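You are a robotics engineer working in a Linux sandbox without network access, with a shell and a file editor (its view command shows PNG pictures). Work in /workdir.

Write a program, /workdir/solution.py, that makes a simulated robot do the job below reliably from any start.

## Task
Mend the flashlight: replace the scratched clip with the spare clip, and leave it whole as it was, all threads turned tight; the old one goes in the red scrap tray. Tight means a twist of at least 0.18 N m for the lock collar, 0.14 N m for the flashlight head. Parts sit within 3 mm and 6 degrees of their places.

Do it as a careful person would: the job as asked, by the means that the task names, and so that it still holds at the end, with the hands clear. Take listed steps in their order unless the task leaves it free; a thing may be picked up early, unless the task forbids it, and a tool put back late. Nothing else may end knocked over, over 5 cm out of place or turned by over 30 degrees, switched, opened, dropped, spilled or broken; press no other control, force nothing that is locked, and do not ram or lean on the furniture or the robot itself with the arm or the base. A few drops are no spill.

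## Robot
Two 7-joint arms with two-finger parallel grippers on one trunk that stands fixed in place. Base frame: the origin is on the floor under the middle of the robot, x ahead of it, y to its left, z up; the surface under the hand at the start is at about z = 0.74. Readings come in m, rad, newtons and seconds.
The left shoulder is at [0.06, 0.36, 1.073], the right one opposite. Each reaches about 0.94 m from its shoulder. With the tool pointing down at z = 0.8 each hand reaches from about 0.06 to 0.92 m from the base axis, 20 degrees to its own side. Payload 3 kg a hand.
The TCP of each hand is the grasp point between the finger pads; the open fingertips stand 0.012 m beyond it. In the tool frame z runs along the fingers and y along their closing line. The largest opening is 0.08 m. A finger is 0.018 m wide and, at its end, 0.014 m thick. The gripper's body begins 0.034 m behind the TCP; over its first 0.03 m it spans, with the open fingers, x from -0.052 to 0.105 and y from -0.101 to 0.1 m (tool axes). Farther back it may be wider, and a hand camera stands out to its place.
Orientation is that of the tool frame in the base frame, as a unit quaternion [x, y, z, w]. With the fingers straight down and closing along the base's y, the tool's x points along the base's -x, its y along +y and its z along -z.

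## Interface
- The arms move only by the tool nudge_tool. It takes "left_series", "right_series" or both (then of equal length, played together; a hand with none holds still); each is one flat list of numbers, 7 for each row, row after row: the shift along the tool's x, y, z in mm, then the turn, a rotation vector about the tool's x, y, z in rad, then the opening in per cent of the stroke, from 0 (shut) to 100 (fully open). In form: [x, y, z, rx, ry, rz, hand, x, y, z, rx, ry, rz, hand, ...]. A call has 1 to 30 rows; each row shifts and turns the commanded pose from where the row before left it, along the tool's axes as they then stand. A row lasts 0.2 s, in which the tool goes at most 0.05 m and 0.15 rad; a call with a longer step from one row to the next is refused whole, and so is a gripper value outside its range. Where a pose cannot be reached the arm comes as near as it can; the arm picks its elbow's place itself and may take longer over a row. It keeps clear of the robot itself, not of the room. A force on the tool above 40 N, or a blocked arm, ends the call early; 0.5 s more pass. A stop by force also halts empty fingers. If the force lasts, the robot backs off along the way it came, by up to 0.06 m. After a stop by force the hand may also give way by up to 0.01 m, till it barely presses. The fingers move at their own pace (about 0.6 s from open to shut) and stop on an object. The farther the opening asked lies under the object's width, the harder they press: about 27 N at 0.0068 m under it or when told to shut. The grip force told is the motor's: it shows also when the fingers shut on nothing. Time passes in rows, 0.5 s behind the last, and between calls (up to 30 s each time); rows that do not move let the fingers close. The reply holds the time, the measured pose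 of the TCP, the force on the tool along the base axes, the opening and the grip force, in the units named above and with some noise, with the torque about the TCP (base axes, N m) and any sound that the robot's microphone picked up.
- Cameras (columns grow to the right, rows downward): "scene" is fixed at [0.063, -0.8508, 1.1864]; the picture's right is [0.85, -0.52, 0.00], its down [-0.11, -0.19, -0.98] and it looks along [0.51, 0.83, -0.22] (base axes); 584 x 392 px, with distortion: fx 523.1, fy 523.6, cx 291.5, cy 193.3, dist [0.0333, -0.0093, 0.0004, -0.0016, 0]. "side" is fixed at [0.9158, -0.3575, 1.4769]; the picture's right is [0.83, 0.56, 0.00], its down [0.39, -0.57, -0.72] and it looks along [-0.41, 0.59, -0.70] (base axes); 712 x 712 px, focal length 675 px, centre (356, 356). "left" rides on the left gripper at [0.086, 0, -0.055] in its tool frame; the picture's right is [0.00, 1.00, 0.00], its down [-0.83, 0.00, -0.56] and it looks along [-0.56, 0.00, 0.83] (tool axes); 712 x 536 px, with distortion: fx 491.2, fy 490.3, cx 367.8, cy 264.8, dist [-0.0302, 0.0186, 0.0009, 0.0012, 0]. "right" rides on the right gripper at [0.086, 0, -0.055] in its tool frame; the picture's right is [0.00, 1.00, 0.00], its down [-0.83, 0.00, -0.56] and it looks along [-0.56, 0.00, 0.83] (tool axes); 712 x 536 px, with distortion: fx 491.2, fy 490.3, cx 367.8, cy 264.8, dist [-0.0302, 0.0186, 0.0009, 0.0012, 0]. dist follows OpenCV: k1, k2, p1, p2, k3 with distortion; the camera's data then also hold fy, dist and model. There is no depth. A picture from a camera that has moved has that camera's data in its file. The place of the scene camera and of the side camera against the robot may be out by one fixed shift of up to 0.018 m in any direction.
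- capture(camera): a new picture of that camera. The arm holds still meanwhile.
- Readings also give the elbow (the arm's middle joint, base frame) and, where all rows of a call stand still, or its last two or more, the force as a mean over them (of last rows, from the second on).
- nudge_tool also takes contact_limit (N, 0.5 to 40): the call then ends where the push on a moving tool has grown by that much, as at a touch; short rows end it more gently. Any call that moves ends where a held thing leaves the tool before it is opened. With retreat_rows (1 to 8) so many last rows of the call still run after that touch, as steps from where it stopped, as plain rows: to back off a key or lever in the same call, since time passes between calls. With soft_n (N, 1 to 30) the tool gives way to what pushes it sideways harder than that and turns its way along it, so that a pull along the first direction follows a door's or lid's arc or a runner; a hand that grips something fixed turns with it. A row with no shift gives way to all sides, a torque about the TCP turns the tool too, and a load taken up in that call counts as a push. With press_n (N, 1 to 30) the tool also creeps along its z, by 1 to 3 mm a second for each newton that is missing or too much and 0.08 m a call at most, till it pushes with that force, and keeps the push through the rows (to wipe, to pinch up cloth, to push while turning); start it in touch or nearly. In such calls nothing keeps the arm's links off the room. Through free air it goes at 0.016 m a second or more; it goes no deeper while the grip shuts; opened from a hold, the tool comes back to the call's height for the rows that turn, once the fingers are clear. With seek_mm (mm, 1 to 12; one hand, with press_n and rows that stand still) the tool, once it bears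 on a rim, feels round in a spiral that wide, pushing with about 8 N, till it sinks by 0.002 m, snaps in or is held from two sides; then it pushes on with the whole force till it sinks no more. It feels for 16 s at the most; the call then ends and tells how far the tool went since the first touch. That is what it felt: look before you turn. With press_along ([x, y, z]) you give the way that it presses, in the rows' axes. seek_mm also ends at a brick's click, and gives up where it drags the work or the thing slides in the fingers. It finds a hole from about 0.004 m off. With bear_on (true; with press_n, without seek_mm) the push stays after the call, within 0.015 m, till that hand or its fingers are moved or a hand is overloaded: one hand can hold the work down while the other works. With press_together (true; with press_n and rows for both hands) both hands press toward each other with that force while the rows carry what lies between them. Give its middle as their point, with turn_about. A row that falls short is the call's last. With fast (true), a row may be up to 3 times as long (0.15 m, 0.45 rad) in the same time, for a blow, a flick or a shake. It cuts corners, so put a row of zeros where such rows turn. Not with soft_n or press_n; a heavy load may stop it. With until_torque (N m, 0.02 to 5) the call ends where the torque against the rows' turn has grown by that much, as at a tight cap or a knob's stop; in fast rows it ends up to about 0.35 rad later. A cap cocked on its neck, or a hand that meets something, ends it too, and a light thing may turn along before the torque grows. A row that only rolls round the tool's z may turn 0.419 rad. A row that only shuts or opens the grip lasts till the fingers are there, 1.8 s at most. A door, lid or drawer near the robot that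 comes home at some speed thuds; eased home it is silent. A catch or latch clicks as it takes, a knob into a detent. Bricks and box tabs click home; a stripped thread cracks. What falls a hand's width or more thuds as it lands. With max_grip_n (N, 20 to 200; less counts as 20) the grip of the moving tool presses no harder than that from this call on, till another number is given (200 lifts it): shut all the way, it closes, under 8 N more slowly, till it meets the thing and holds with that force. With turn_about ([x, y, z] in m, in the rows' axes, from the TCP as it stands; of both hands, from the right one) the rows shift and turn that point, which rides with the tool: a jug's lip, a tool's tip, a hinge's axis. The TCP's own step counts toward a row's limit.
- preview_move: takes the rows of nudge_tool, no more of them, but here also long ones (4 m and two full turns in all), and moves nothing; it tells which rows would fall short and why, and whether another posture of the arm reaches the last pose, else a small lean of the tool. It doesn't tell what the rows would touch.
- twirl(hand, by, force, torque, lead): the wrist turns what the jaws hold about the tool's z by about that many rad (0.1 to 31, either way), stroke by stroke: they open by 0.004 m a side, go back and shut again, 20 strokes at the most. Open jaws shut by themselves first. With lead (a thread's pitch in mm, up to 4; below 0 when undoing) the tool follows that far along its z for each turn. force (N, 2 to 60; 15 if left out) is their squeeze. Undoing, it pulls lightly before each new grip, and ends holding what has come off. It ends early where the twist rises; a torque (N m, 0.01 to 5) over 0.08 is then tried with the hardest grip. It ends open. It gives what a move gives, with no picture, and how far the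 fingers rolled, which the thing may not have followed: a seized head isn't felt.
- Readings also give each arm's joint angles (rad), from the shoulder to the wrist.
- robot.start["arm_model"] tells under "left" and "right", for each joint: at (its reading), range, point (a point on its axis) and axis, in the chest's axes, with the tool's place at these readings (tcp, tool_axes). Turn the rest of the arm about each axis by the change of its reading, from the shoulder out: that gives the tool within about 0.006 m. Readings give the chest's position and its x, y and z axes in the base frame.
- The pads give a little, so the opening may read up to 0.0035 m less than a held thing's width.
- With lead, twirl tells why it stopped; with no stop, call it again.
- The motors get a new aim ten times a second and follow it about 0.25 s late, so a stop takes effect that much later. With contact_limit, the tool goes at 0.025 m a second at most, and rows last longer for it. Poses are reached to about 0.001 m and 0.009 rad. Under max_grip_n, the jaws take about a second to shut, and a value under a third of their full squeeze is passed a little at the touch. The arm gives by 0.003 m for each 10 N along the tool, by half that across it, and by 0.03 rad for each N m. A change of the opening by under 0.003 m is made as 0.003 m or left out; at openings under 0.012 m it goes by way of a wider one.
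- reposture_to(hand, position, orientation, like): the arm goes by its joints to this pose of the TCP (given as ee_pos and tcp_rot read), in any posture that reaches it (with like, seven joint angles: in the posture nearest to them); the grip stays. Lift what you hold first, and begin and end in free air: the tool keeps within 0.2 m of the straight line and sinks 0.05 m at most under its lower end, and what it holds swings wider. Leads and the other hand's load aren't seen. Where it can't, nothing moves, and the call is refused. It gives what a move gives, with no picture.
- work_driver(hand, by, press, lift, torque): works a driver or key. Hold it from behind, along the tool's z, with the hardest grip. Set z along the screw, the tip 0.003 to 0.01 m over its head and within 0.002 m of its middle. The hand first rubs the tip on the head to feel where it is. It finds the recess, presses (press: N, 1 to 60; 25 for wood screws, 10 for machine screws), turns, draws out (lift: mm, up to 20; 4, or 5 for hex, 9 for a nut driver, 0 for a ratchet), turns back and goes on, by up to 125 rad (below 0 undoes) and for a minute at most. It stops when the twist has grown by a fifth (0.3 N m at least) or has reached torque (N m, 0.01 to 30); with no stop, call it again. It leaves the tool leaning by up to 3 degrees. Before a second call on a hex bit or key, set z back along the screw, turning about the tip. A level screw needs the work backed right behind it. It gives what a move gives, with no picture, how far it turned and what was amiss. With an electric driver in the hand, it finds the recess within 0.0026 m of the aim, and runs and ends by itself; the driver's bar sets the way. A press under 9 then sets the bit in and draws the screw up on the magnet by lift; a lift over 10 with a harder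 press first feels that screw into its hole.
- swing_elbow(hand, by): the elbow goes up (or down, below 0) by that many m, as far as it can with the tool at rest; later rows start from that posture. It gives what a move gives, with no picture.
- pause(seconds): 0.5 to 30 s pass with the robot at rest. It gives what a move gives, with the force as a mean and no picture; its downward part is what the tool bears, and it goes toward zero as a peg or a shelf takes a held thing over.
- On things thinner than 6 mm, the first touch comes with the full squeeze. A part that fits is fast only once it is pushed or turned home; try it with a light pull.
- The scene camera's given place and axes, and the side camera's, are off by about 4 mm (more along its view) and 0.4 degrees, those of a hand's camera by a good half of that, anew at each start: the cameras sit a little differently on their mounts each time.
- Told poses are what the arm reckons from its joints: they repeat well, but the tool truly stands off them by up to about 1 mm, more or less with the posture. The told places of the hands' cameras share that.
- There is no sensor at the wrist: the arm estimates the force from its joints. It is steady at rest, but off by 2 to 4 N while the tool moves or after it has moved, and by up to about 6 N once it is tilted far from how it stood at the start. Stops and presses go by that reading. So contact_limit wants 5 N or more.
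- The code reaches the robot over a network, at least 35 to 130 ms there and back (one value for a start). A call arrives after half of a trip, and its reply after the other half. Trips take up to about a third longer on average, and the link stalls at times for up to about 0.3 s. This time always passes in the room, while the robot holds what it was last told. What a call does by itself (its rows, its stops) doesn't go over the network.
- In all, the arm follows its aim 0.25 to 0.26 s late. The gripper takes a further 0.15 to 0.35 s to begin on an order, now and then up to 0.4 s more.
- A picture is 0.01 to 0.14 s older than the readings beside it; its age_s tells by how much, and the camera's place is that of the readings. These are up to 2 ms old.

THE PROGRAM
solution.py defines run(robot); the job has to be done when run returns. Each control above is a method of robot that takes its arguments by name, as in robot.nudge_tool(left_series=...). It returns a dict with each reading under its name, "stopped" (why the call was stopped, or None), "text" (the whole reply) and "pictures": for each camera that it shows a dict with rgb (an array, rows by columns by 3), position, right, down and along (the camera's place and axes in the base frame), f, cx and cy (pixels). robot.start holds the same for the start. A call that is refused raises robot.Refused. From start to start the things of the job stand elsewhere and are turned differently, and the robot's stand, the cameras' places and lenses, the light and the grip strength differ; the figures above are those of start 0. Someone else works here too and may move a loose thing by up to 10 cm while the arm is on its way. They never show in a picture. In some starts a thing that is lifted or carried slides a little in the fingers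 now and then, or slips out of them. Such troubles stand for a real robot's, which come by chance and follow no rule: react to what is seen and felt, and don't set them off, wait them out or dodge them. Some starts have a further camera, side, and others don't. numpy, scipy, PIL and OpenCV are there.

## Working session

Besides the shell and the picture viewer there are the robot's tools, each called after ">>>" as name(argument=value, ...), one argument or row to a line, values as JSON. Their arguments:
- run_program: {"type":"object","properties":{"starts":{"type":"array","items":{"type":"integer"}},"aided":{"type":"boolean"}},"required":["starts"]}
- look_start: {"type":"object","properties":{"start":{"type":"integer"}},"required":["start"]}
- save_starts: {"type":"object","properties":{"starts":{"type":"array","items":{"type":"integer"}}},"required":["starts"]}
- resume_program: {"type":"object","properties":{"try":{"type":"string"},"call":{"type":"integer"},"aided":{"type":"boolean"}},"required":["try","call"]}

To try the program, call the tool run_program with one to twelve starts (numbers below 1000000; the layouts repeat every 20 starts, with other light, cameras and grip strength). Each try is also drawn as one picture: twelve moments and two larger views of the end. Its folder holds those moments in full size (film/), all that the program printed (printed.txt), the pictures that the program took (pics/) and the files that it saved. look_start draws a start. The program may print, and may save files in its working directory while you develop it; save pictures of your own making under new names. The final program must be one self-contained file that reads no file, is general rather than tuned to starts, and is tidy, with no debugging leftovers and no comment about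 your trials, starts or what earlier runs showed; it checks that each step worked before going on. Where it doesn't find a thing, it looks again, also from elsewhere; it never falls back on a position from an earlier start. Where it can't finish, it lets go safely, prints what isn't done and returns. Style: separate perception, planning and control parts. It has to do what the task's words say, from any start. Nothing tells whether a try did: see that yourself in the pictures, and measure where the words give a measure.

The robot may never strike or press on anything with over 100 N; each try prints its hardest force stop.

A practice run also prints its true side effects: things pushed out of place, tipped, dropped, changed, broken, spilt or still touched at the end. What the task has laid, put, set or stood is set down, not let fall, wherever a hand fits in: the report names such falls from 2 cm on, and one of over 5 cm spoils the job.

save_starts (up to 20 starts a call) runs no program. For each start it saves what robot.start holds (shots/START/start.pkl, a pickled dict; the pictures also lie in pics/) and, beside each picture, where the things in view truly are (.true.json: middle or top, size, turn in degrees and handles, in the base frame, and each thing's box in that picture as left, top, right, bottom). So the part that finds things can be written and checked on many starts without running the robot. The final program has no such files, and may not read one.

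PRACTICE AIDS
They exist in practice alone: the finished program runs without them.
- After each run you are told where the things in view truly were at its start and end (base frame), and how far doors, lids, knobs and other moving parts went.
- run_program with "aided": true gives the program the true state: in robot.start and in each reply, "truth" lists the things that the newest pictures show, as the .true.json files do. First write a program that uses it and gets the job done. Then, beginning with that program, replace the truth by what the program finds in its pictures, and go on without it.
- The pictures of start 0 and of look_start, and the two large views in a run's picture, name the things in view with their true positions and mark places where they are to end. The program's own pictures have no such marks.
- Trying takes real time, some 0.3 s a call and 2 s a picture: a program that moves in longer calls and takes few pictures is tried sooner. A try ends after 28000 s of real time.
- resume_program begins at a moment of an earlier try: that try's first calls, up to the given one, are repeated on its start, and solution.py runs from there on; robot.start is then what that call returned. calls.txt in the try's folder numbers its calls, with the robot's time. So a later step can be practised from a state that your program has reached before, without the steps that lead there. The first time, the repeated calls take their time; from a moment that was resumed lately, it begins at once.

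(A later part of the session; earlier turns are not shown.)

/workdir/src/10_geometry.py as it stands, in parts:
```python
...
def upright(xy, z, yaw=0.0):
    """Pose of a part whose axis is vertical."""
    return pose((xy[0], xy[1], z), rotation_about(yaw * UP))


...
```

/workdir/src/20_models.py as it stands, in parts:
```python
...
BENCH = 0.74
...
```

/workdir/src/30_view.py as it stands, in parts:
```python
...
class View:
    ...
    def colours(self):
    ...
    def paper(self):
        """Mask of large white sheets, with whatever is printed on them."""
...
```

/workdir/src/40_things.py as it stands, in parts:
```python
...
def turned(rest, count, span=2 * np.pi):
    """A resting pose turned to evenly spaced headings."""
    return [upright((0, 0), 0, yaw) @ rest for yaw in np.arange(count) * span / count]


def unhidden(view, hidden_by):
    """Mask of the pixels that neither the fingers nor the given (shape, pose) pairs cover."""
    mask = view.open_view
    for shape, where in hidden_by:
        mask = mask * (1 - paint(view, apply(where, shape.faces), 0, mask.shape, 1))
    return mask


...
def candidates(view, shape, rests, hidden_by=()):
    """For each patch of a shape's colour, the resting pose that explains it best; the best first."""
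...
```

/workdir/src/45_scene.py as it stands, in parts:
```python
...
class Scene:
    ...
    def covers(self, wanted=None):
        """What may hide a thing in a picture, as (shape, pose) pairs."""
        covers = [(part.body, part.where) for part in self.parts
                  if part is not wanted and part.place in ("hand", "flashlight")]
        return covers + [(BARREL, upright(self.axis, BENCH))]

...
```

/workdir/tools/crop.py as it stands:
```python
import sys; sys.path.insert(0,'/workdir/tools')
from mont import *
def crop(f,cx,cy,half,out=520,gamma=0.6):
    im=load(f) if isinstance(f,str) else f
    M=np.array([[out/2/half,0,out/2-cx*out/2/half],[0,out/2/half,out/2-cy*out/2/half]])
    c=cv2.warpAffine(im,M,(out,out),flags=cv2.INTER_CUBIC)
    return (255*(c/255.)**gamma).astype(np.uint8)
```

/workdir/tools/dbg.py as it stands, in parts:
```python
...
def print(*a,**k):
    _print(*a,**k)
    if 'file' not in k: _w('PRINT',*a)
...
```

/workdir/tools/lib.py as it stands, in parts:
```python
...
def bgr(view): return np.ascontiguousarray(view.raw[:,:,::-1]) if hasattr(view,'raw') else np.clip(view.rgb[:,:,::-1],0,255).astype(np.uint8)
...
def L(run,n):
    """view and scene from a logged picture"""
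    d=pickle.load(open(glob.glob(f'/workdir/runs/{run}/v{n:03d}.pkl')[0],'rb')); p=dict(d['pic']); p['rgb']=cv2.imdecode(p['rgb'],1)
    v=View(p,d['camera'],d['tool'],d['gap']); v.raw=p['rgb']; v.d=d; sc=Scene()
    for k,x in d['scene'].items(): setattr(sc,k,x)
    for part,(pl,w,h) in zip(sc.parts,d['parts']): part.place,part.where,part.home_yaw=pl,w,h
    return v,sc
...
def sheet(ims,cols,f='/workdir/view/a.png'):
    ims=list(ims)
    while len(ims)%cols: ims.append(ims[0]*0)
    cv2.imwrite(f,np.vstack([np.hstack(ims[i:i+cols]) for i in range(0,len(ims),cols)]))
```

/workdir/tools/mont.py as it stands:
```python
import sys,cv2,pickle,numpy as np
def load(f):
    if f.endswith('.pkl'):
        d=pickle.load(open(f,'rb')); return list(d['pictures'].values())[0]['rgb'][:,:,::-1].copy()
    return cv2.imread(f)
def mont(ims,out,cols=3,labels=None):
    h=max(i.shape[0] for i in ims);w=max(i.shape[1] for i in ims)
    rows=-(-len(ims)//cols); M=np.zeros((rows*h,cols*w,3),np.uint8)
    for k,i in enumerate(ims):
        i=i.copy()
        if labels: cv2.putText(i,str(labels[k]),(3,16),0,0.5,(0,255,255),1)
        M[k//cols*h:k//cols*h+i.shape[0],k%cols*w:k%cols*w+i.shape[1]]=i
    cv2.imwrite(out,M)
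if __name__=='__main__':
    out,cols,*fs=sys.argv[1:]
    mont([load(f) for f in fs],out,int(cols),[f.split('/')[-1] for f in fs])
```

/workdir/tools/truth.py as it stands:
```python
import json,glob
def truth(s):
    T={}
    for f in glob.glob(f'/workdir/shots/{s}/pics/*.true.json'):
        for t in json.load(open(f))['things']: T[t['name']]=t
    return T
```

>>> run_program(
  starts=[33,34,35,36,37,38,39,41,42,43,44,45],
  aided=true,
)

```text
start 33: the program ran to its end; ended at 487 s after 280 calls; force stops 0; side effects: none; picture: runs/026_start33/film.png
truly, at the start (base frame, m): flashlight barrel middle [0.755, 0.02, 0.809], turned -90.0 degrees; spare clip middle [0.861, -0.119, 0.79], turned -127.0 degrees; grip ring middle [0.755, 0.02, 0.853], turned -90.0 degrees; lanyard ring middle [0.755, 0.015, 0.86], turned -90.0 degrees; lamp module middle [0.755, 0.02, 0.879], turned -90.0 degrees; lock collar middle [0.755, 0.02, 0.871], turned -90.0 degrees; flashlight head middle [0.755, 0.02, 0.887], turned -90.0 degrees; scratched clip middle [0.753, 0.02, 0.819], turned -90.0 degrees; red scrap tray top [0.716, -0.144, 0.744], turned -99.0 degrees; scrap tray middle [0.716, -0.144, 0.752], turned -99.0 degrees
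truly, at the end (base frame, m): flashlight barrel middle [0.755, 0.02, 0.809], turned -91.0 degrees; spare clip middle [0.753, 0.019, 0.819], turned -91.0 degrees; grip ring middle [0.755, 0.02, 0.853], turned -91.0 degrees; lanyard ring middle [0.755, 0.016, 0.86], turned -91.0 degrees; lamp module middle [0.755, 0.019, 0.879], turned 32.0 degrees; lock collar middle [0.755, 0.02, 0.871], turned 32.0 degrees; flashlight head middle [0.755, 0.02, 0.887], turned 32.0 degrees; scratched clip middle [0.723, -0.146, 0.746], turned 75.0 degrees; red scrap tray top [0.716, -0.144, 0.744], turned -99.0 degrees; scrap tray middle [0.716, -0.144, 0.752], turned -99.0 degrees; clip peg middle [0.862, -0.121, 0.781], turned -127.0 degrees
The flashlight is mended.

start 34: the program ran to its end; ended at 468 s after 268 calls; force stops 0; side effects: none; picture: runs/026_start34/film.png
truly, at the start (base frame, m): flashlight barrel middle [0.755, 0.07, 0.809], turned -90.0 degrees; spare clip middle [0.707, -0.156, 0.79], turned -96.0 degrees; grip ring middle [0.755, 0.07, 0.853], turned -90.0 degrees; lanyard ring middle [0.755, 0.065, 0.86], turned -90.0 degrees; lamp module middle [0.755, 0.07, 0.879], turned -90.0 degrees; lock collar middle [0.755, 0.07, 0.871], turned -90.0 degrees; flashlight head middle [0.755, 0.07, 0.887], turned -90.0 degrees; scratched clip middle [0.753, 0.07, 0.819], turned -90.0 degrees; red scrap tray top [0.681, -0.028, 0.744], turned -126.0 degrees; clip peg middle [0.709, -0.156, 0.781], turned -96.0 degrees; scrap tray middle [0.681, -0.028, 0.752], turned -126.0 degrees
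truly, at the end (base frame, m): flashlight barrel middle [0.755, 0.07, 0.809], turned -91.0 degrees; spare clip middle [0.753, 0.069, 0.819], turned -90.0 degrees; grip ring middle [0.754, 0.069, 0.853], turned -91.0 degrees; lanyard ring middle [0.755, 0.064, 0.86], turned -91.0 degrees; lamp module middle [0.755, 0.07, 0.879], turned 34.0 degrees; lock collar middle [0.755, 0.07, 0.871], turned 34.0 degrees; flashlight head middle [0.755, 0.07, 0.887], turned 34.0 degrees; scratched clip middle [0.688, -0.032, 0.746], turned 60.0 degrees; red scrap tray top [0.682, -0.029, 0.744], turned -126.0 degrees; scrap tray middle [0.682, -0.029, 0.752], turned -126.0 degrees; clip peg middle [0.709, -0.156, 0.781], turned -96.0 degrees; leaflet middle [0.989, 0.037, 0.873], turned -89.0 degrees
The flashlight is mended.

start 35: the program ran to its end; ended at 537 s after 288 calls; force stops 0; side effects: none; picture: runs/026_start35/film.png
truly, at the start (base frame, m): flashlight barrel middle [0.755, 0.07, 0.809], turned -90.0 degrees; spare clip middle [0.794, -0.058, 0.79], turned -51.0 degrees; grip ring middle [0.755, 0.07, 0.853], turned -90.0 degrees; lanyard ring middle [0.755, 0.065, 0.86], turned -90.0 degrees; lamp module middle [0.755, 0.07, 0.879], turned -90.0 degrees; lock collar middle [0.755, 0.07, 0.871], turned -90.0 degrees; flashlight head middle [0.755, 0.07, 0.887], turned -90.0 degrees; scratched clip middle [0.753, 0.07, 0.819], turned -90.0 degrees; red scrap tray top [0.686, -0.044, 0.744], turned -92.0 degrees; scrap tray middle [0.686, -0.044, 0.752], turned -92.0 degrees; clip peg middle [0.795, -0.057, 0.781], turned -51.0 degrees
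truly, at the end (base frame, m): flashlight barrel middle [0.755, 0.07, 0.809], turned -91.0 degrees; spare clip middle [0.754, 0.07, 0.819], turned -91.0 degrees; grip ring middle [0.755, 0.07, 0.853], turned -90.0 degrees; lanyard ring middle [0.756, 0.065, 0.86], turned -90.0 degrees; lamp module middle [0.755, 0.07, 0.879], turned -90.0 degrees; lock collar middle [0.755, 0.07, 0.871], turned -90.0 degrees; flashlight head middle [0.755, 0.07, 0.887], turned -90.0 degrees; scratched clip middle [0.694, -0.045, 0.748], turned 89.0 degrees; red scrap tray top [0.687, -0.044, 0.744], turned -92.0 degrees; scrap tray middle [0.687, -0.044, 0.752], turned -92.0 degrees; clip peg middle [0.795, -0.057, 0.781], turned -51.0 degrees
Trying again: the top is not seen where it should be.
The flashlight is mended.

start 36: the program ran to its end; ended at 647 s after 341 calls; force stops 0; side effects: none; picture: runs/026_start36/film.png
truly, at the start (base frame, m): flashlight barrel middle [0.755, 0.07, 0.809], turned -90.0 degrees; spare clip middle [0.759, -0.143, 0.79], turned -75.0 degrees; grip ring middle [0.755, 0.07, 0.853], turned -90.0 degrees; lanyard ring middle [0.755, 0.065, 0.86], turned -90.0 degrees; lamp module middle [0.755, 0.07, 0.879], turned -90.0 degrees; lock collar middle [0.755, 0.07, 0.871], turned -90.0 degrees; flashlight head middle [0.755, 0.07, 0.887], turned -90.0 degrees; scratched clip middle [0.753, 0.07, 0.819], turned -90.0 degrees; red scrap tray top [0.66, -0.08, 0.744], turned -90.0 degrees; clip peg middle [0.761, -0.143, 0.781], turned -75.0 degrees; scrap tray middle [0.66, -0.08, 0.752], turned -90.0 degrees; plinth middle [0.88, -0.325, 0.754], turned -97.0 degrees; short ruler middle [0.857, -0.485, 0.826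], turned -90.0 degrees; plinth middle [0.865, -0.395, 0.754], turned -86.0 degrees
truly, at the end (base frame, m): flashlight barrel middle [0.755, 0.07, 0.809], turned -89.0 degrees; spare clip middle [0.754, 0.07, 0.819], turned -87.0 degrees; grip ring middle [0.755, 0.071, 0.853], turned -88.0 degrees; lanyard ring middle [0.755, 0.065, 0.86], turned -89.0 degrees; lamp module middle [0.782, 0.176, 0.756], turned -49.0 degrees; lock collar middle [0.783, 0.176, 0.748], turned -49.0 degrees; flashlight head middle [0.783, 0.176, 0.765], turned -49.0 degrees; scratched clip middle [0.667, -0.08, 0.746], turned 89.0 degrees; red scrap tray top [0.66, -0.08, 0.744], turned -90.0 degrees
Trying again: the top is not seen where it should be.
Trying again: the top is not seen where it should be.
Trying again: the top is not seen where it should be.
Trying again: the top is not seen where it should be.
Trying again: the top is not seen where it should be.
Trying again: the top is not seen where it should be.
Trying again: the top is not seen where it should be.
Stopped: the top is not seen where it should be. Not done: put back the top; screw the top tight; see that the scratched clip is still in the tray; see that clip and lanyard eye point as they did.

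start 37: the program ran to its end; ended at 486 s after 271 calls; force stops 0; side effects: none; picture: runs/026_start37/film.png
truly, at the start (base frame, m): flashlight barrel middle [0.705, -0.03, 0.809], turned -90.0 degrees; spare clip middle [0.77, -0.19, 0.79], turned -108.0 degrees; grip ring middle [0.705, -0.03, 0.853], turned -90.0 degrees; lanyard ring middle [0.705, -0.035, 0.86], turned -90.0 degrees; lamp module middle [0.705, -0.03, 0.879], turned -90.0 degrees; lock collar middle [0.705, -0.03, 0.871], turned -90.0 degrees; flashlight head middle [0.705, -0.03, 0.887], turned -90.0 degrees; scratched clip middle [0.703, -0.03, 0.819], turned -90.0 degrees; red scrap tray top [0.791, 0.016, 0.744], turned 105.0 degrees
truly, at the end (base frame, m): flashlight barrel middle [0.705, -0.03, 0.809], turned -91.0 degrees; spare clip middle [0.704, -0.031, 0.819], turned -91.0 degrees; grip ring middle [0.704, -0.03, 0.853], turned -89.0 degrees; lanyard ring middle [0.705, -0.036, 0.86], turned -91.0 degrees; lamp module middle [0.705, -0.03, 0.879], turned -113.0 degrees; lock collar middle [0.705, -0.03, 0.871], turned -112.0 degrees; flashlight head middle [0.705, -0.03, 0.887], turned -112.0 degrees; scratched clip middle [0.806, 0.009, 0.76], turned -24.0 degrees; red scrap tray top [0.795, 0.017, 0.744], turned 106.0 degrees; clip peg middle [0.772, -0.19, 0.781], turned -108.0 degrees; scrap tray middle [0.795, 0.017, 0.752], turned 106.0 degrees
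The flashlight is mended.

start 38: the program ran to its end; ended at 598 s after 290 calls; force stops 0; side effects: none; picture: runs/026_start38/film.png
truly, at the start (base frame, m): flashlight barrel middle [0.755, 0.07, 0.809], turned -90.0 degrees; spare clip middle [0.833, -0.058, 0.79], turned -127.0 degrees; grip ring middle [0.755, 0.07, 0.853], turned -90.0 degrees; lanyard ring middle [0.755, 0.065, 0.86], turned -90.0 degrees; lamp module middle [0.755, 0.07, 0.879], turned -90.0 degrees; lock collar middle [0.755, 0.07, 0.871], turned -90.0 degrees; flashlight head middle [0.755, 0.07, 0.887], turned -90.0 degrees; scratched clip middle [0.753, 0.07, 0.819], turned -90.0 degrees; red scrap tray top [0.66, -0.08, 0.744], turned -90.0 degrees; scrap tray middle [0.66, -0.08, 0.752], turned -90.0 degrees
truly, at the end (base frame, m): flashlight barrel middle [0.755, 0.07, 0.809], turned -89.0 degrees; spare clip middle [0.754, 0.07, 0.819], turned -88.0 degrees; grip ring middle [0.755, 0.07, 0.853], turned -90.0 degrees; lanyard ring middle [0.755, 0.064, 0.86], turned -89.0 degrees; lamp module middle [0.782, 0.177, 0.756], turned -52.0 degrees; lock collar middle [0.783, 0.176, 0.748], turned -51.0 degrees; flashlight head middle [0.783, 0.176, 0.765], turned -51.0 degrees; scratched clip middle [0.667, -0.08, 0.746], turned 90.0 degrees; red scrap tray top [0.66, -0.08, 0.744], turned -90.0 degrees
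Trying again: the top is not seen where it should be.
Trying again: the top is not seen where it should be.
Trying again: the top is not seen where it should be.
Trying again: the top is not seen where it should be.
Trying again: the top is not seen where it should be.
Trying again: the top is not seen where it should be.
Trying again: the top is not seen where it should be.
Stopped: the top is not seen where it should be. Not done: put back the top; screw the top tight; see that the scratched clip is still in the tray; see that clip and lanyard eye point as they did.

start 39: the program ran to its end; ended at 432 s after 204 calls; force stops 0; side effects: none; picture: runs/026_start39/film.png
truly, at the start (base frame, m): flashlight barrel middle [0.755, 0.02, 0.809], turned -90.0 degrees; spare clip middle [0.736, -0.117, 0.79], turned -123.0 degrees; grip ring middle [0.755, 0.02, 0.853], turned -90.0 degrees; lanyard ring middle [0.755, 0.015, 0.86], turned -90.0 degrees; lamp module middle [0.755, 0.02, 0.879], turned -90.0 degrees; lock collar middle [0.755, 0.02, 0.871], turned -90.0 degrees; flashlight head middle [0.755, 0.02, 0.887], turned -90.0 degrees; scratched clip middle [0.753, 0.02, 0.819], turned -90.0 degrees; red scrap tray top [0.656, 0.045, 0.744], turned -1.0 degrees; clip peg middle [0.737, -0.118, 0.781], turned -123.0 degrees
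truly, at the end (base frame, m): flashlight barrel middle [0.755, 0.02, 0.809], turned -90.0 degrees; spare clip middle [0.684, -0.183, 0.77], turned 141.0 degrees; grip ring middle [0.616, -0.06, 0.744], turned 170.0 degrees; lanyard ring middle [0.713, 0.173, 0.743], turned 0.0 degrees; lamp module middle [0.797, 0.174, 0.756], turned 71.0 degrees; lock collar middle [0.798, 0.174, 0.748], turned 71.0 degrees; flashlight head middle [0.798, 0.174, 0.765], turned 72.0 degrees; scratched clip middle [0.672, 0.061, 0.746], turned 120.0 degrees; red scrap tray top [0.657, 0.045, 0.744], turned -1.0 degrees
Trying again: the left arm was stopped: stopped in row 4 (left hand): the held thing left the tool; the commanded pose is now the measured one.
Trying again: the left arm was stopped: stopped in row 4 (left hand): the held thing left the tool; the commanded pose is now the measured one.
Trying again: no hand can take the spare clip.
Trying again: no hand can take the spare clip.
Trying again: no hand can take the spare clip.
Trying again: no hand can take the spare clip.
Trying again: no hand can take the spare clip.
Stopped: no hand can take the spare clip. Not done: fit the spare clip; put back the grip ring; put back the lanyard ring; put back the top; screw the top tight; see that the scratched clip is still in the tray; see that clip and lanyard eye point as they did.

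start 41: the program ran to its end; ended at 585 s after 354 calls; force stops 0; side effects: none; picture: runs/026_start41/film.png
truly, at the start (base frame, m): flashlight barrel middle [0.755, 0.07, 0.809], turned -90.0 degrees; spare clip middle [0.774, -0.141, 0.79], turned -107.0 degrees; grip ring middle [0.755, 0.07, 0.853], turned -90.0 degrees; lanyard ring middle [0.755, 0.065, 0.86], turned -90.0 degrees; lamp module middle [0.755, 0.07, 0.879], turned -90.0 degrees; lock collar middle [0.755, 0.07, 0.871], turned -90.0 degrees; flashlight head middle [0.755, 0.07, 0.887], turned -90.0 degrees; scratched clip middle [0.753, 0.07, 0.819], turned -90.0 degrees; red scrap tray top [0.682, -0.031, 0.744], turned 169.0 degrees; scrap tray middle [0.682, -0.031, 0.752], turned 169.0 degrees; clip peg middle [0.776, -0.141, 0.781], turned -107.0 degrees
truly, at the end (base frame, m): flashlight barrel middle [0.755, 0.07, 0.809], turned -91.0 degrees; spare clip middle [0.754, 0.07, 0.819], turned -90.0 degrees; grip ring middle [0.755, 0.071, 0.853], turned -93.0 degrees; lanyard ring middle [0.755, 0.065, 0.86], turned -91.0 degrees; lamp module middle [0.755, 0.07, 0.879], turned -92.0 degrees; lock collar middle [0.755, 0.07, 0.871], turned -89.0 degrees; flashlight head middle [0.755, 0.07, 0.887], turned -89.0 degrees; scratched clip middle [0.682, -0.023, 0.746], turned -179.0 degrees; red scrap tray top [0.682, -0.03, 0.744], turned 169.0 degrees; scrap tray middle [0.682, -0.03, 0.752], turned 169.0 degrees; clip peg middle [0.776, -0.141, 0.781], turned -107.0 degrees; leaflet middle [0.984, -0.014, 0.873], turned -97.0 degrees
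Trying again: the top is not seen where it should be.
Trying again: the top is not seen where it should be.
The flashlight is mended.

start 42: the program ran to its end; ended at 490 s after 287 calls; force stops 0; side effects: none; picture: runs/026_start42/film.png
truly, at the start (base frame, m): flashlight barrel middle [0.755, 0.17, 0.809], turned -90.0 degrees; spare clip middle [0.803, 0.076, 0.79], turned -104.0 degrees; grip ring middle [0.755, 0.17, 0.853], turned -90.0 degrees; lanyard ring middle [0.755, 0.165, 0.86], turned -90.0 degrees; lamp module middle [0.755, 0.17, 0.879], turned -90.0 degrees; lock collar middle [0.755, 0.17, 0.871], turned -90.0 degrees; flashlight head middle [0.755, 0.17, 0.887], turned -90.0 degrees; scratched clip middle [0.753, 0.17, 0.819], turned -90.0 degrees; red scrap tray top [0.66, 0.02, 0.744], turned -90.0 degrees; scrap tray middle [0.66, 0.02, 0.752], turned -90.0 degrees; clip peg middle [0.805, 0.075, 0.781], turned -104.0 degrees
truly, at the end (base frame, m): flashlight barrel middle [0.755, 0.17, 0.809], turned -91.0 degrees; spare clip middle [0.753, 0.169, 0.819], turned -90.0 degrees; grip ring middle [0.755, 0.17, 0.853], turned -90.0 degrees; lanyard ring middle [0.754, 0.165, 0.86], turned -94.0 degrees; lamp module middle [0.755, 0.17, 0.879], turned -84.0 degrees; lock collar middle [0.755, 0.17, 0.871], turned -82.0 degrees; flashlight head middle [0.755, 0.17, 0.887], turned -82.0 degrees; scratched clip middle [0.668, 0.019, 0.746], turned 90.0 degrees; red scrap tray top [0.661, 0.02, 0.744], turned -90.0 degrees; clip peg middle [0.805, 0.075, 0.781], turned -104.0 degrees; scrap tray middle [0.661, 0.02, 0.752], turned -90.0 degrees
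Trying again: the top is not seen where it should be.
The flashlight is mended.

start 43: the program ran to its end; ended at 545 s after 322 calls; force stops 0; side effects: none; picture: runs/026_start43/film.png
truly, at the start (base frame, m): flashlight barrel middle [0.755, 0.07, 0.809], turned -90.0 degrees; spare clip middle [0.773, -0.165, 0.79], turned -66.0 degrees; grip ring middle [0.755, 0.07, 0.853], turned -90.0 degrees; lanyard ring middle [0.755, 0.065, 0.86], turned -90.0 degrees; lamp module middle [0.755, 0.07, 0.879], turned -90.0 degrees; lock collar middle [0.755, 0.07, 0.871], turned -90.0 degrees; flashlight head middle [0.755, 0.07, 0.887], turned -90.0 degrees; scratched clip middle [0.753, 0.07, 0.819], turned -90.0 degrees; red scrap tray top [0.66, -0.08, 0.744], turned -90.0 degrees; clip peg middle [0.775, -0.165, 0.781], turned -66.0 degrees; scrap tray middle [0.66, -0.08, 0.752], turned -90.0 degrees; short ruler middle [0.857, -0.485, 0.826], turned -90.0 degrees; plinth middle [0.88, -0.325, 0.754], turned -97.0 degrees
truly, at the end (base frame, m): flashlight barrel middle [0.755, 0.07, 0.809], turned -91.0 degrees; spare clip middle [0.754, 0.07, 0.819], turned -89.0 degrees; grip ring middle [0.755, 0.07, 0.853], turned -91.0 degrees; lanyard ring middle [0.755, 0.065, 0.86], turned -87.0 degrees; lamp module middle [0.755, 0.07, 0.879], turned -99.0 degrees; lock collar middle [0.755, 0.07, 0.871], turned -100.0 degrees; flashlight head middle [0.755, 0.07, 0.887], turned -100.0 degrees; scratched clip middle [0.665, -0.079, 0.748], turned 90.0 degrees; red scrap tray top [0.66, -0.08, 0.744], turned -90.0 degrees; scrap tray middle [0.66, -0.08, 0.752], turned -90.0 degrees; clip peg middle [0.775, -0.165, 0.781],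 turned -66.0 degrees; leaflet middle [0.98, -0.057, 0.873], turned -94.0 degrees
Trying again: the top is not seen where it should be.
The flashlight is mended.

start 44: the program ran to its end; ended at 471 s after 290 calls; force stops 0; side effects: none; picture: runs/026_start44/film.png
truly, at the start (base frame, m): flashlight barrel middle [0.755, -0.03, 0.809], turned -90.0 degrees; spare clip middle [0.819, -0.199, 0.79], turned -83.0 degrees; grip ring middle [0.755, -0.03, 0.853], turned -90.0 degrees; lanyard ring middle [0.755, -0.035, 0.86], turned -90.0 degrees; lamp module middle [0.755, -0.03, 0.879], turned -90.0 degrees; lock collar middle [0.755, -0.03, 0.871], turned -90.0 degrees; flashlight head middle [0.755, -0.03, 0.887], turned -90.0 degrees; scratched clip middle [0.753, -0.03, 0.819], turned -90.0 degrees; red scrap tray top [0.655, -0.017, 0.744], turned -20.0 degrees; scrap tray middle [0.655, -0.017, 0.752], turned -20.0 degrees; clip peg middle [0.82, -0.199, 0.781], turned -83.0 degrees
truly, at the end (base frame, m): flashlight barrel middle [0.755, -0.03, 0.809], turned -91.0 degrees; spare clip middle [0.754, -0.03, 0.819], turned -92.0 degrees; grip ring middle [0.755, -0.03, 0.853], turned -91.0 degrees; lanyard ring middle [0.755, -0.035, 0.86], turned -92.0 degrees; lamp module middle [0.755, -0.03, 0.879], turned 71.0 degrees; lock collar middle [0.755, -0.03, 0.871], turned 68.0 degrees; flashlight head middle [0.755, -0.03, 0.887], turned 68.0 degrees; scratched clip middle [0.655, -0.03, 0.746], turned 17.0 degrees; red scrap tray top [0.655, -0.018, 0.744], turned -20.0 degrees; scrap tray middle [0.655, -0.018, 0.752], turned -20.0 degrees; clip peg middle [0.82, -0.199, 0.781], turned -83.0 degrees; leaflet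 middle [1.008, -0.039, 0.873], turned -85.0 degrees
The flashlight is mended.

start 45: the program ran to its end; ended at 494 s after 277 calls; force stops 0; side effects: none; picture: runs/026_start45/film.png
truly, at the start (base frame, m): flashlight barrel middle [0.755, 0.02, 0.809], turned -90.0 degrees; spare clip middle [0.805, -0.084, 0.79], turned -65.0 degrees; grip ring middle [0.755, 0.02, 0.853], turned -90.0 degrees; lanyard ring middle [0.755, 0.015, 0.86], turned -90.0 degrees; lamp module middle [0.755, 0.02, 0.879], turned -90.0 degrees; lock collar middle [0.755, 0.02, 0.871], turned -90.0 degrees; flashlight head middle [0.755, 0.02, 0.887], turned -90.0 degrees; scratched clip middle [0.753, 0.02, 0.819], turned -90.0 degrees; red scrap tray top [0.677, -0.073, 0.744], turned 78.0 degrees; scrap tray middle [0.677, -0.073, 0.752], turned 78.0 degrees
truly, at the end (base frame, m): flashlight barrel middle [0.755, 0.02, 0.809], turned -91.0 degrees; spare clip middle [0.754, 0.02, 0.819], turned -89.0 degrees; grip ring middle [0.754, 0.02, 0.853], turned -91.0 degrees; lanyard ring middle [0.755, 0.015, 0.86], turned -90.0 degrees; lamp module middle [0.755, 0.02, 0.879], turned 38.0 degrees; lock collar middle [0.755, 0.02, 0.871], turned 37.0 degrees; flashlight head middle [0.755, 0.02, 0.887], turned 37.0 degrees; scratched clip middle [0.684, -0.075, 0.746], turned 74.0 degrees; red scrap tray top [0.677, -0.073, 0.744], turned 78.0 degrees; scrap tray middle [0.677, -0.073, 0.752], turned 78.0 degrees; clip peg middle [0.807, -0.083, 0.781], turned -65.0 degrees
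The flashlight is mended.
```

```bash
cd /workdir; grep -n -B14 -A14 -m1 'PRINT' runs/026_start36/log.txt | cut -c1-220; echo; grep -n 'find_part\|PRINT' runs/026_start36/log.txt | grep -v 'spare\|ring'| cut -c1-150 | head -50
```

```text
364-#233 t411 l set_fingers<let_go<put_on_flashlight<put [754.9 71.2 869.9] y-89.0 l1.0 gap46.4 G0 Fz 1.6 Tz 0.02  
365-#234 t413 l lift<let_go<put_on_flashlight<put [755.0 71.0 915.5] y-89.0 l1.0 gap46.4 G0 Fz 0.7 Tz -0.04  
366-#235 t414 l travel<look_down_on<inspect<put_on_flashlight<put [755.4 69.6 925.5] y-89.1 l0.4 gap46.4 G0 Fz 0.4 Tz -0.07  
367-      look v062 #236 look_down_on<inspect<put_on_flashlight<put 
368-      measure_axis (True, array([755.2,  70.2]))
369-      measure_seated ('lanyard ring', '[754.9 70.2 857.0] y0.9 t0.0')
370-#237 t418 l travel<look_down_on<overviews<survey<take [658.1 44.1 1115.0] y-0.1 l13.2 gap46.4 G0 Fz 1.5 Tz -0.04  
371-      look v063 #238 look_down_on<overviews<survey<take 
372-      find_part ('top', '[782.3 175.7 740.0] y-120.4 t0.0')
373-      find_tray [659.9 -80.2 740.0] y89.8 t0.0
374-      plan_pick ('top', 'left', '[-0.0 -0.0 33.0] y15.0 l0.0', 'world', '[782.3 175.7 773.0] y-105.4 l0.0')
375-#239 t424 l travel<look_down_on<inspect<take [782.6 174.0 832.7] y-105.4 l0.4 gap46.4 G0 Fz 0.0 Tz -0.01  
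376-      look v064 #240 look_down_on<inspect<take 
377-      find_part ('top', False)
378:PRINT Trying again: the top is not seen where it should be.
379-#241 t425 l set_fingers<back_off [782.6 174.0 832.7] y-105.4 l0.4 gap60.5 G0 Fz 0.0 Tz -0.01  
380-#242 t428 l retreat<back_off [783.0 174.2 892.5] y-105.4 l0.4 gap60.5 G0 Fz 1.1 Tz 0.09  
381-#243 t432 l travel<look_down_on<search [754.8 70.3 951.7] y-0.2 l0.1 gap60.5 G0 Fz 0.8 Tz 0.09  
382-      look v065 #244 look_down_on<search 
383-      measure_axis (False, array([755.2,  70.2]))
384-      measure_seated ('top', False)
385-#245 t434 l travel<look_down_on<overviews<search [658.8 42.9 1115.3] y0.0 l13.3 gap60.5 G0 Fz 0.4 Tz -0.23  
386-      look v066 #246 look_down_on<overviews<search 
387-      find_tray [659.7 -80.1 740.0] y89.8 t0.0
388-      suspects ('top', [array([781., 176., 776.]), array([876., -77., 772.]), array([752.,  70., 760.]), array([753.,  26., 760.]), array([539.,  42., 760.]), array([531., 218., 776.])], {'name': 'flashlight head', '
389-#247 t440 l travel<look_down_on<look_closely<search [781.2 175.4 851.5] y-146.8 l0.3 gap60.5 G0 Fz 1.6 Tz -0.1  
390-      look v067 #248 look_down_on<look_closely<search 
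391-#249 t444 l travel<look_down_on<look_closely<search [781.3 176.0 851.0] y-60.8 l0.5 gap60.5 G0 Fz 1.4 Tz -0.07  
392-      look v068 #250 look_down_on<look_closely<search 

69:      find_part ('top', '[782.3 175.6 740.0] y-120.4 t0.0')
97:      find_part ('top', '[782.5 175.6 740.0] y-120.4 t0.0')
126:      find_part ('top', '[782.3 175.6 740.0] y-120.4 t0.0')
158:      find_part ('top', '[782.5 175.7 740.0] y-120.4 t0.0')
167:      find_part ('top', '[782.3 175.6 740.0] y-120.4 t0.0')
226:      find_part ('top', '[782.0 175.9 740.0] y-120.4 t0.0')
265:      find_part ('top', '[781.9 176.1 740.0] y-120.4 t0.0')
300:      find_part ('top', '[782.1 175.7 740.0] y-120.4 t0.0')
336:      find_part ('top', '[782.4 175.7 740.0] y-120.4 t0.0')
372:      find_part ('top', '[782.3 175.7 740.0] y-120.4 t0.0')
377:      find_part ('top', False)
378:PRINT Trying again: the top is not seen where it should be.
396:      find_part ('top', '[782.5 175.8 740.0] y-0.1 t0.0')
401:      find_part ('top', False)
402:PRINT Trying again: the top is not seen where it should be.
420:      find_part ('top', '[782.3 175.6 740.0] y-1.7 t0.0')
425:      find_part ('top', False)
426:PRINT Trying again: the top is not seen where it should be.
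444:      find_part ('top', '[782.2 175.7 740.0] y-3.2 t0.0')
449:      find_part ('top', False)
450:PRINT Trying again: the top is not seen where it should be.
468:      find_part ('top', '[782.4 175.7 740.0] y0.5 t0.0')
473:      find_part ('top', False)
474:PRINT Trying again: the top is not seen where it should be.
492:      find_part ('top', '[782.6 175.8 740.0] y-0.4 t0.0')
497:      find_part ('top', False)
498:PRINT Trying again: the top is not seen where it should be.
516:      find_part ('top', '[782.4 175.8 740.0] y3.0 t0.0')
521:      find_part ('top', False)
522:PRINT Trying again: the top is not seen where it should be.
540:      find_part ('top', '[782.2 175.8 740.0] y0.3 t0.0')
545:      find_part ('top', False)
549:PRINT Stopped: the top is not seen where it should be. Not done: put back the top; screw the top tight; see that the scratched clip is still in th
```

```bash
cd /workdir; for s in 35 38 41 42 43; do echo == $s; grep -B5 -m1 'PRINT' runs/026_start$s/log.txt | cut -c1-180; done
```

```text
== 35
      find_tray [687.9 -43.7 740.0] y88.3 t0.0
      plan_pick ('top', 'left', '[-0.0 -0.0 33.0] y15.0 l0.0', 'world', '[784.3 176.6 773.0] y-105.0 l0.0')
#189 t365 l travel<look_down_on<inspect<take [785.6 177.7 833.7] y-104.8 l0.2 gap47.3 G0 Fz -0.7 Tz 0.0  
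      look v048 #190 look_down_on<inspect<take 
      find_part ('top', False)
PRINT Trying again: the top is not seen where it should be.
== 38
      find_tray [659.1 -80.8 740.0] y89.6 t0.0
      plan_pick ('top', 'left', '[-0.0 -0.0 33.0] y15.0 l0.0', 'world', '[782.2 175.0 773.0] y-105.3 l0.0')
#188 t367 l travel<look_down_on<inspect<take [781.4 175.1 832.5] y-104.8 l0.1 gap47.4 G0 Fz -0.2 Tz 0.0  
      look v047 #189 look_down_on<inspect<take 
      find_part ('top', False)
PRINT Trying again: the top is not seen where it should be.
== 41
      find_tray [681.7 -29.5 740.0] y169.1 t0.0
      plan_pick ('top', 'left', '[-0.0 -0.0 33.0] y15.0 l0.0', 'world', '[784.3 175.4 773.0] y-105.0 l0.0')
#185 t344 l travel<look_down_on<inspect<take [785.7 174.4 833.4] y-105.1 l0.0 gap47.3 G0 Fz -0.1 Tz -0.13  
      look v047 #186 look_down_on<inspect<take 
      find_part ('top', False)
PRINT Trying again: the top is not seen where it should be.
== 42
      find_tray [661.5 18.5 740.0] y89.7 t0.0
      plan_pick ('top', 'left', '[-0.0 -0.0 33.0] y15.0 l0.0', 'world', '[783.5 273.8 773.0] y-105.1 l0.0')
#175 t320 l travel<look_down_on<inspect<take [784.1 274.1 833.6] y-105.4 l0.3 gap47.0 G0 Fz -1.3 Tz 0.19  
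      look v043 #176 look_down_on<inspect<take 
      find_part ('top', False)
PRINT Trying again: the top is not seen where it should be.
== 43
      find_tray [659.6 -82.3 740.0] y89.6 t0.0
      plan_pick ('top', 'left', '[-0.0 -0.0 33.0] y15.0 l0.0', 'world', '[783.2 172.2 773.0] y-104.9 l0.0')
#187 t353 l travel<look_down_on<inspect<take [782.7 172.4 833.0] y-104.8 l0.4 gap47.6 G0 Fz 2.2 Tz 0.18  
      look v047 #188 look_down_on<inspect<take 
      find_part ('top', False)
PRINT Trying again: the top is not seen where it should be.
```

```bash
cd /workdir/tools; cat > t42.py <<'E'
from lib import *
ims=[]
for run,n in (('026_start36',64),('026_start38',47),('026_start35',48),('026_start42',43)):
    v,sc=L(run,n); ims.append(cv2.resize(bgr(v),None,fx=.7,fy=.7))
    part=sc.top; rests=turned(upright((0, 0), BENCH),1)
    c=candidates(v,part.look,rests,sc.covers(part)); print(run,[((w[:3,3]*1000).round(),round(s,2)) for w,s in c], 'paper',v.paper.mean())
    ev=(v.colours['black'])*unhidden(v,sc.covers(part)); ims.append(cv2.resize(cv2.cvtColor((ev*255).astype(np.uint8),cv2.COLOR_GRAY2BGR),None,fx=.7,fy=.7))
sheet(ims,4)
E
python3 t42.py
```

```text
026_start36 [(array([768., 119., 740.]), 0.48)] paper 0.0
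026_start38 [(array([767., 120., 740.]), 0.48)] paper 0.0
026_start35 [(array([769., 120., 740.]), 0.47)] paper 0.0
026_start42 [(array([769., 219., 740.]), 0.46)] paper 0.0
```

View /workdir/view/a.png

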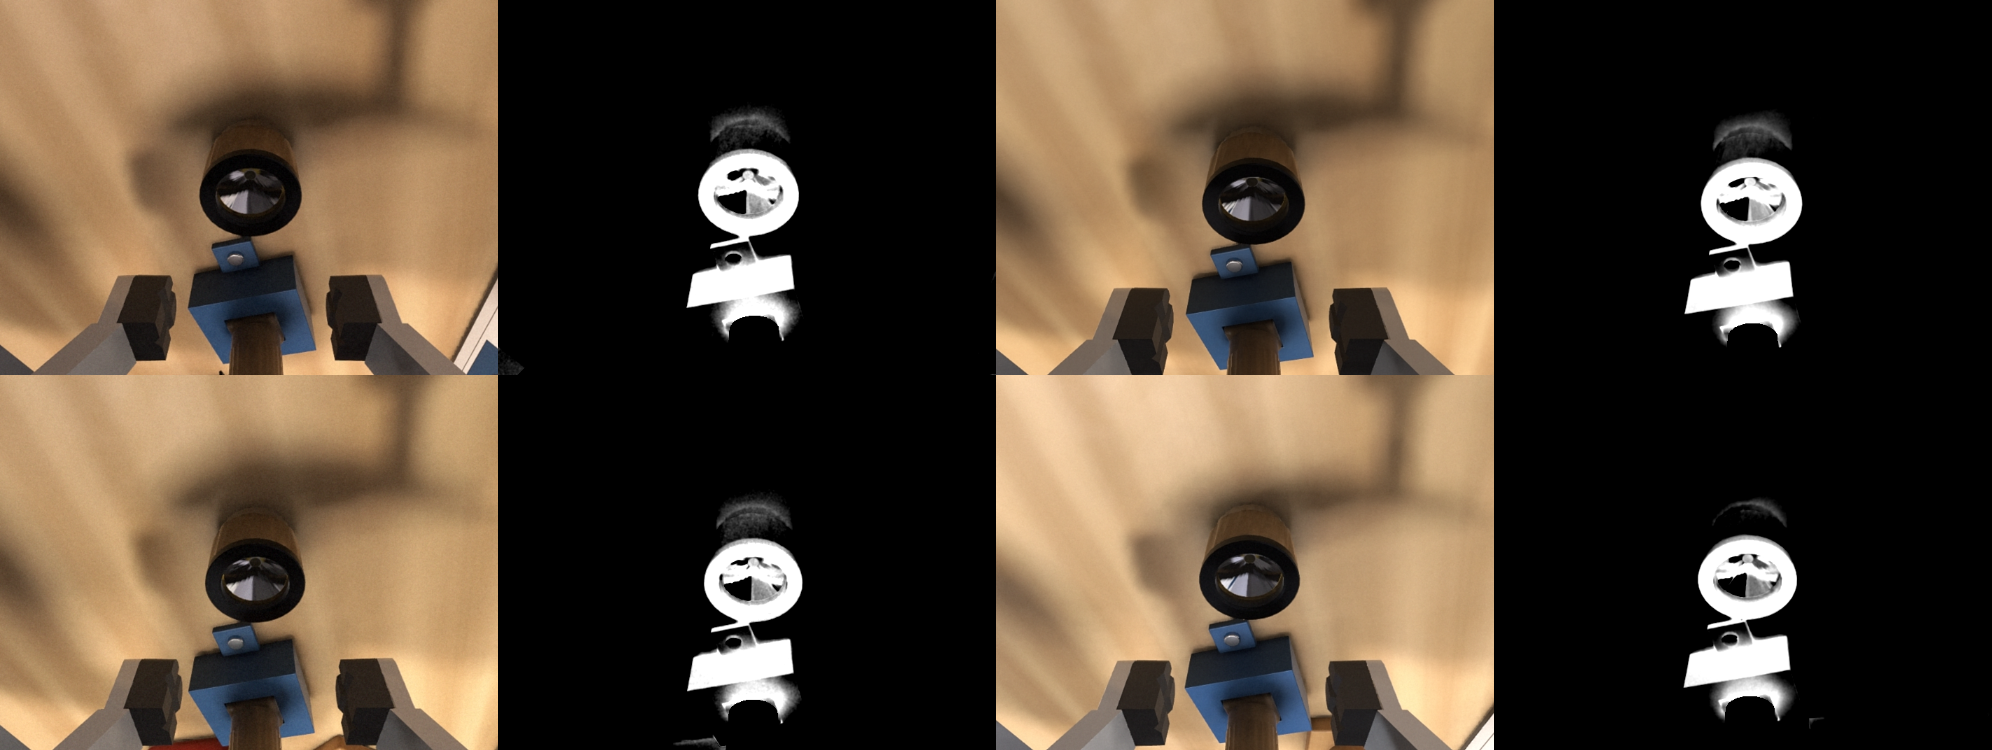

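```bash
cd /workdir; awk '/plan_pick \(.spare/{p=1} p' runs/026_start39/log.txt | cut -c1-200 | head -95
```

```text
      plan_pick ('spare clip', 'left', '[-1.2 -0.3 8.5] y15.0 l18.0', 'world', '[736.6 -118.9 824.5] y-18.0 l18.0')
#113 t230 l travel<look_down_on<inspect<take [728.2 -112.0 873.6] y-33.0 l12.6 gap48.1 G0 Fz -0.3 Tz -0.01  
      look v028 #114 look_down_on<inspect<take 
      measure_leg (True, '[736.7 -118.1 816.0] y-32.9 t0.0')
      find_part ('spare clip', '[736.7 -118.1 816.0] y-32.9 t0.0')
      measure_leg (True, '[736.7 -118.1 816.0] y-32.9 t0.0')
#115 t232 l travel<close_on<take [735.5 -118.2 869.6] y-17.9 l18.1 gap48.1 G0 Fz 0.8 Tz 0.1  
#116 t234 l lower<close_on<take [735.3 -117.7 827.1] y-17.9 l18.0 gap48.1 G0 Fz 1.2 Tz 0.2  
#117 t236 l close_on<take [735.5 -118.1 824.8] y-17.9 l18.0 gap48.1 G0 Fz 2.3 Tz 0.04  
#118 t238 l set_fingers<close_on<take [735.5 -118.1 824.8] y-17.9 l18.0 gap32.7 G27 Fz 2.3 Tz 0.04  
#119 t239 l lift<take [736.0 -117.9 843.9] y-17.9 l18.1 gap0.0 G2 Fz -0.8 Tz -0.01 STOP the held thing left the tool; the commanded pose is now the  
PRINT Trying again: the left arm was stopped: stopped in row 4 (left hand): the held thing left the tool; the commanded pose is now the measured one.
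#120 t240 l set_fingers<back_off [735.9 -118.0 843.8] y-17.9 l18.1 gap56.0 G0 Fz -0.8 Tz -0.01  
#121 t243 l retreat<back_off [735.8 -118.4 903.9] y-17.9 l18.1 gap56.0 G0 Fz -2.1 Tz -0.1  
#122 t245 l travel<look_down_on<search [754.0 20.8 952.1] y-0.3 l1.2 gap56.0 G0 Fz 1.3 Tz 0.02  
      look v029 #123 look_down_on<search 
      measure_axis (True, array([755.5,  19.7]))
      measure_seated ('spare clip', False)
#124 t248 l travel<look_down_on<overviews<search [646.7 1.0 1114.6] y0.1 l11.7 gap56.0 G0 Fz -1.8 Tz 0.14  
      look v030 #125 look_down_on<overviews<search 
      find_part ('top', '[798.8 173.3 740.0] y-0.3 t0.0')
      find_part ('lanyard ring', '[709.0 172.2 740.0] y89.9 t0.0')
      find_part ('grip ring', '[616.6 -61.8 740.0] y-95.3 t0.0')
      find_tray [657.3 43.5 740.0] y-1.5 t0.0
      measure_leg (True, '[737.7 -119.3 816.0] y-33.3 t0.0')
#126 t250 l travel<look_down_on<overviews<survey<take [645.6 1.4 1114.5] y0.2 l11.5 gap56.0 G0 Fz -2.7 Tz 0.11  
      look v031 #127 look_down_on<overviews<survey<take 
      find_part ('top', '[798.7 173.4 740.0] y-0.3 t0.0')
      find_part ('lanyard ring', '[708.9 172.3 740.0] y90.1 t0.0')
      find_part ('grip ring', '[616.6 -61.7 740.0] y-95.3 t0.0')
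      measure_leg (True, '[737.6 -119.2 816.0] y-33.4 t0.0')
      find_part ('spare clip', '[737.6 -119.2 816.0] y-33.4 t0.0')
      find_tray [657.3 43.6 740.0] y-1.4 t0.0
      plan_pick ('spare clip', 'left', '[-1.2 -0.3 8.5] y15.0 l18.0', 'world', '[736.4 -118.8 824.5] y-18.4 l18.0')
#128 t256 l travel<look_down_on<inspect<take [727.8 -112.6 873.6] y-33.4 l12.6 gap56.0 G0 Fz -2.0 Tz 0.05  
      look v032 #129 look_down_on<inspect<take 
      measure_leg (True, '[736.7 -118.3 816.0] y-33.4 t0.0')
      find_part ('spare clip', '[736.7 -118.3 816.0] y-33.4 t0.0')
      measure_leg (True, '[736.7 -118.3 816.0] y-33.4 t0.0')
#130 t259 l travel<close_on<take [735.9 -118.0 869.1] y-18.5 l18.0 gap48.1 G0 Fz -0.2 Tz 0.01  
#131 t261 l lower<close_on<take [735.8 -118.2 827.4] y-18.5 l17.9 gap48.1 G0 Fz 2.2 Tz 0.11  
#132 t262 l close_on<take [735.9 -117.9 824.5] y-18.5 l18.0 gap48.1 G0 Fz 2.1 Tz 0.14  
#133 t264 l set_fingers<close_on<take [735.8 -117.9 824.5] y-18.1 l18.1 gap32.7 G27 Fz -0.7 Tz -0.15  
#134 t265 l lift<take [735.2 -118.0 843.6] y-18.1 l18.1 gap32.7 G26 Fz -0.1 Tz -0.11  
      choose_place ('flashlight', '[755.5 19.7 845.0] y0.9 t0.0', 'tool', '[754.6 19.4 853.5] y16.1 l18.1')
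#135 t267 l travel<put_on_flashlight<put [736.4 -109.4 904.9] y-16.5 l18.3 gap0.0 G21 Fz 0.6 Tz 0.1 STOP the held thing left the tool; the commanded pose is now the  
PRINT Trying again: the left arm was stopped: stopped in row 4 (left hand): the held thing left the tool; the commanded pose is now the measured one.
#136 t268 l set_fingers<back_off [736.7 -109.4 905.3] y-16.5 l18.3 gap56.2 G0 Fz 0.5 Tz -0.1  
#137 t271 l retreat<back_off [736.1 -108.8 964.6] y-16.5 l18.3 gap56.2 G0 Fz -1.2 Tz -0.11  
#138 t274 l travel<look_down_on<search [754.6 19.7 952.5] y-0.4 l1.3 gap56.2 G0 Fz -0.6 Tz 0.11  
      look v033 #139 look_down_on<search 
      measure_axis (True, array([755.4,  19.5]))
      measure_seated ('spare clip', False)
#140 t277 l travel<look_down_on<overviews<search [646.5 0.6 1114.7] y-0.1 l11.6 gap56.2 G0 Fz 0.3 Tz 0.05  
      look v034 #141 look_down_on<overviews<search 
      find_part ('top', '[798.6 173.6 740.0] y-0.3 t0.0')
      find_part ('lanyard ring', '[708.7 172.4 740.0] y89.6 t0.0')
      find_part ('grip ring', '[616.4 -61.5 740.0] y-95.3 t0.0')
      find_tray [657.1 43.7 740.0] y-1.5 t0.0
      suspects ('spare clip', [array([ 684., -185.,  748.]), array([651.,  49., 748.]), array([ 858., -350.,  792.]), array([ 671., -164.,  792.]), array([644.,  42., 792.]), array([531., 180., 748.])
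#142 t284 l travel<look_down_on<look_closely<search [672.7 -175.5 822.1] y-49.3 l11.3 gap56.2 G0 Fz -0.4 Tz 0.04  
      look v035 #143 look_down_on<look_closely<search 
#144 t288 l travel<look_down_on<look_closely<search [672.6 -175.2 821.0] y35.8 l11.8 gap56.2 G0 Fz -2.0 Tz 0.09  
      look v036 #145 look_down_on<look_closely<search 
      locate ('spare clip', '[685.7 -181.6 744.8] y52.7 t179.0', 0.87)
#146 t295 l travel<look_down_on<overviews<survey<take [647.0 1.0 1114.9] y-0.0 l12.0 gap56.2 G0 Fz 0.5 Tz -0.03  
      look v037 #147 look_down_on<overviews<survey<take 
      find_part ('top', '[798.6 173.5 740.0] y-0.3 t0.0')
      find_part ('lanyard ring', '[708.6 172.3 740.0] y89.7 t0.0')
      find_part ('grip ring', '[616.4 -61.6 740.0] y-95.3 t0.0')
      find_tray [657.2 43.6 740.0] y-1.5 t0.0
PRINT Trying again: no hand can take the spare clip.
#148 t296 l set_fingers<back_off [646.9 1.0 1114.8] y-0.0 l12.0 gap60.2 G0 Fz 0.5 Tz -0.04  
#149 t300 l travel<look_down_on<search [755.1 20.6 952.0] y0.1 l1.2 gap60.2 G0 Fz 0.3 Tz 0.1  
      look v038 #150 look_down_on<search 
      measure_axis (True, array([755.1,  19.8]))
      measure_seated ('spare clip', False)
#151 t303 l travel<look_down_on<overviews<search [645.1 1.5 1114.8] y-0.5 l11.3 gap60.2 G0 Fz -2.4 Tz -0.03  
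      look v039 #152 look_down_on<overviews<search 
      find_part ('top', '[798.9 173.6 740.0] y-0.3 t0.0')
      find_part ('lanyard ring', '[709.0 172.5 740.0] y90.5 t0.0')
      find_part ('grip ring', '[616.6 -61.5 740.0] y-95.3 t0.0')
      find_tray [657.3 43.6 740.0] y-1.5 t0.0
      suspects ('spare clip', [array([ 684., -185.,  748.]), array([648.,  44., 748.]), array([ 858., -350.,  792.]), array([ 671., -164.,  792.]), array([714.,  39., 754.]), array([644.,  42., 792.])
#153 t311 l travel<look_down_on<look_closely<search [672.9 -174.9 821.3] y-49.3 l11.4 gap60.2 G0 Fz -0.3 Tz -0.03  
      look v040 #154 look_down_on<look_closely<search 
#155 t315 l travel<look_down_on<look_closely<search [672.3 -175.8 821.3] y36.0 l11.2 gap60.2 G0 Fz 0.7 Tz -0.02  
      look v041 #156 look_down_on<look_closely<search 
      locate ('spare clip', '[685.9 -181.6 744.6] y52.9 t178.9', 0.88)
#157 t321 l travel<look_down_on<overviews<survey<take [645.0 1.1 1115.0] y0.2 l11.3 gap60.2 G0 Fz 0.0 Tz -0.05  
      look v042 #158 look_down_on<overviews<survey<take 
      find_part ('top', '[799.0 173.4 740.0] y-0.3 t0.0')
      find_part ('lanyard ring', '[709.0 172.2 740.0] y90.1 t0.0')
      find_part ('grip ring', '[616.7 -61.7 740.0] y-95.3 t0.0')
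      find_tray [657.4 43.5 740.0] y-1.4 t0.0
```

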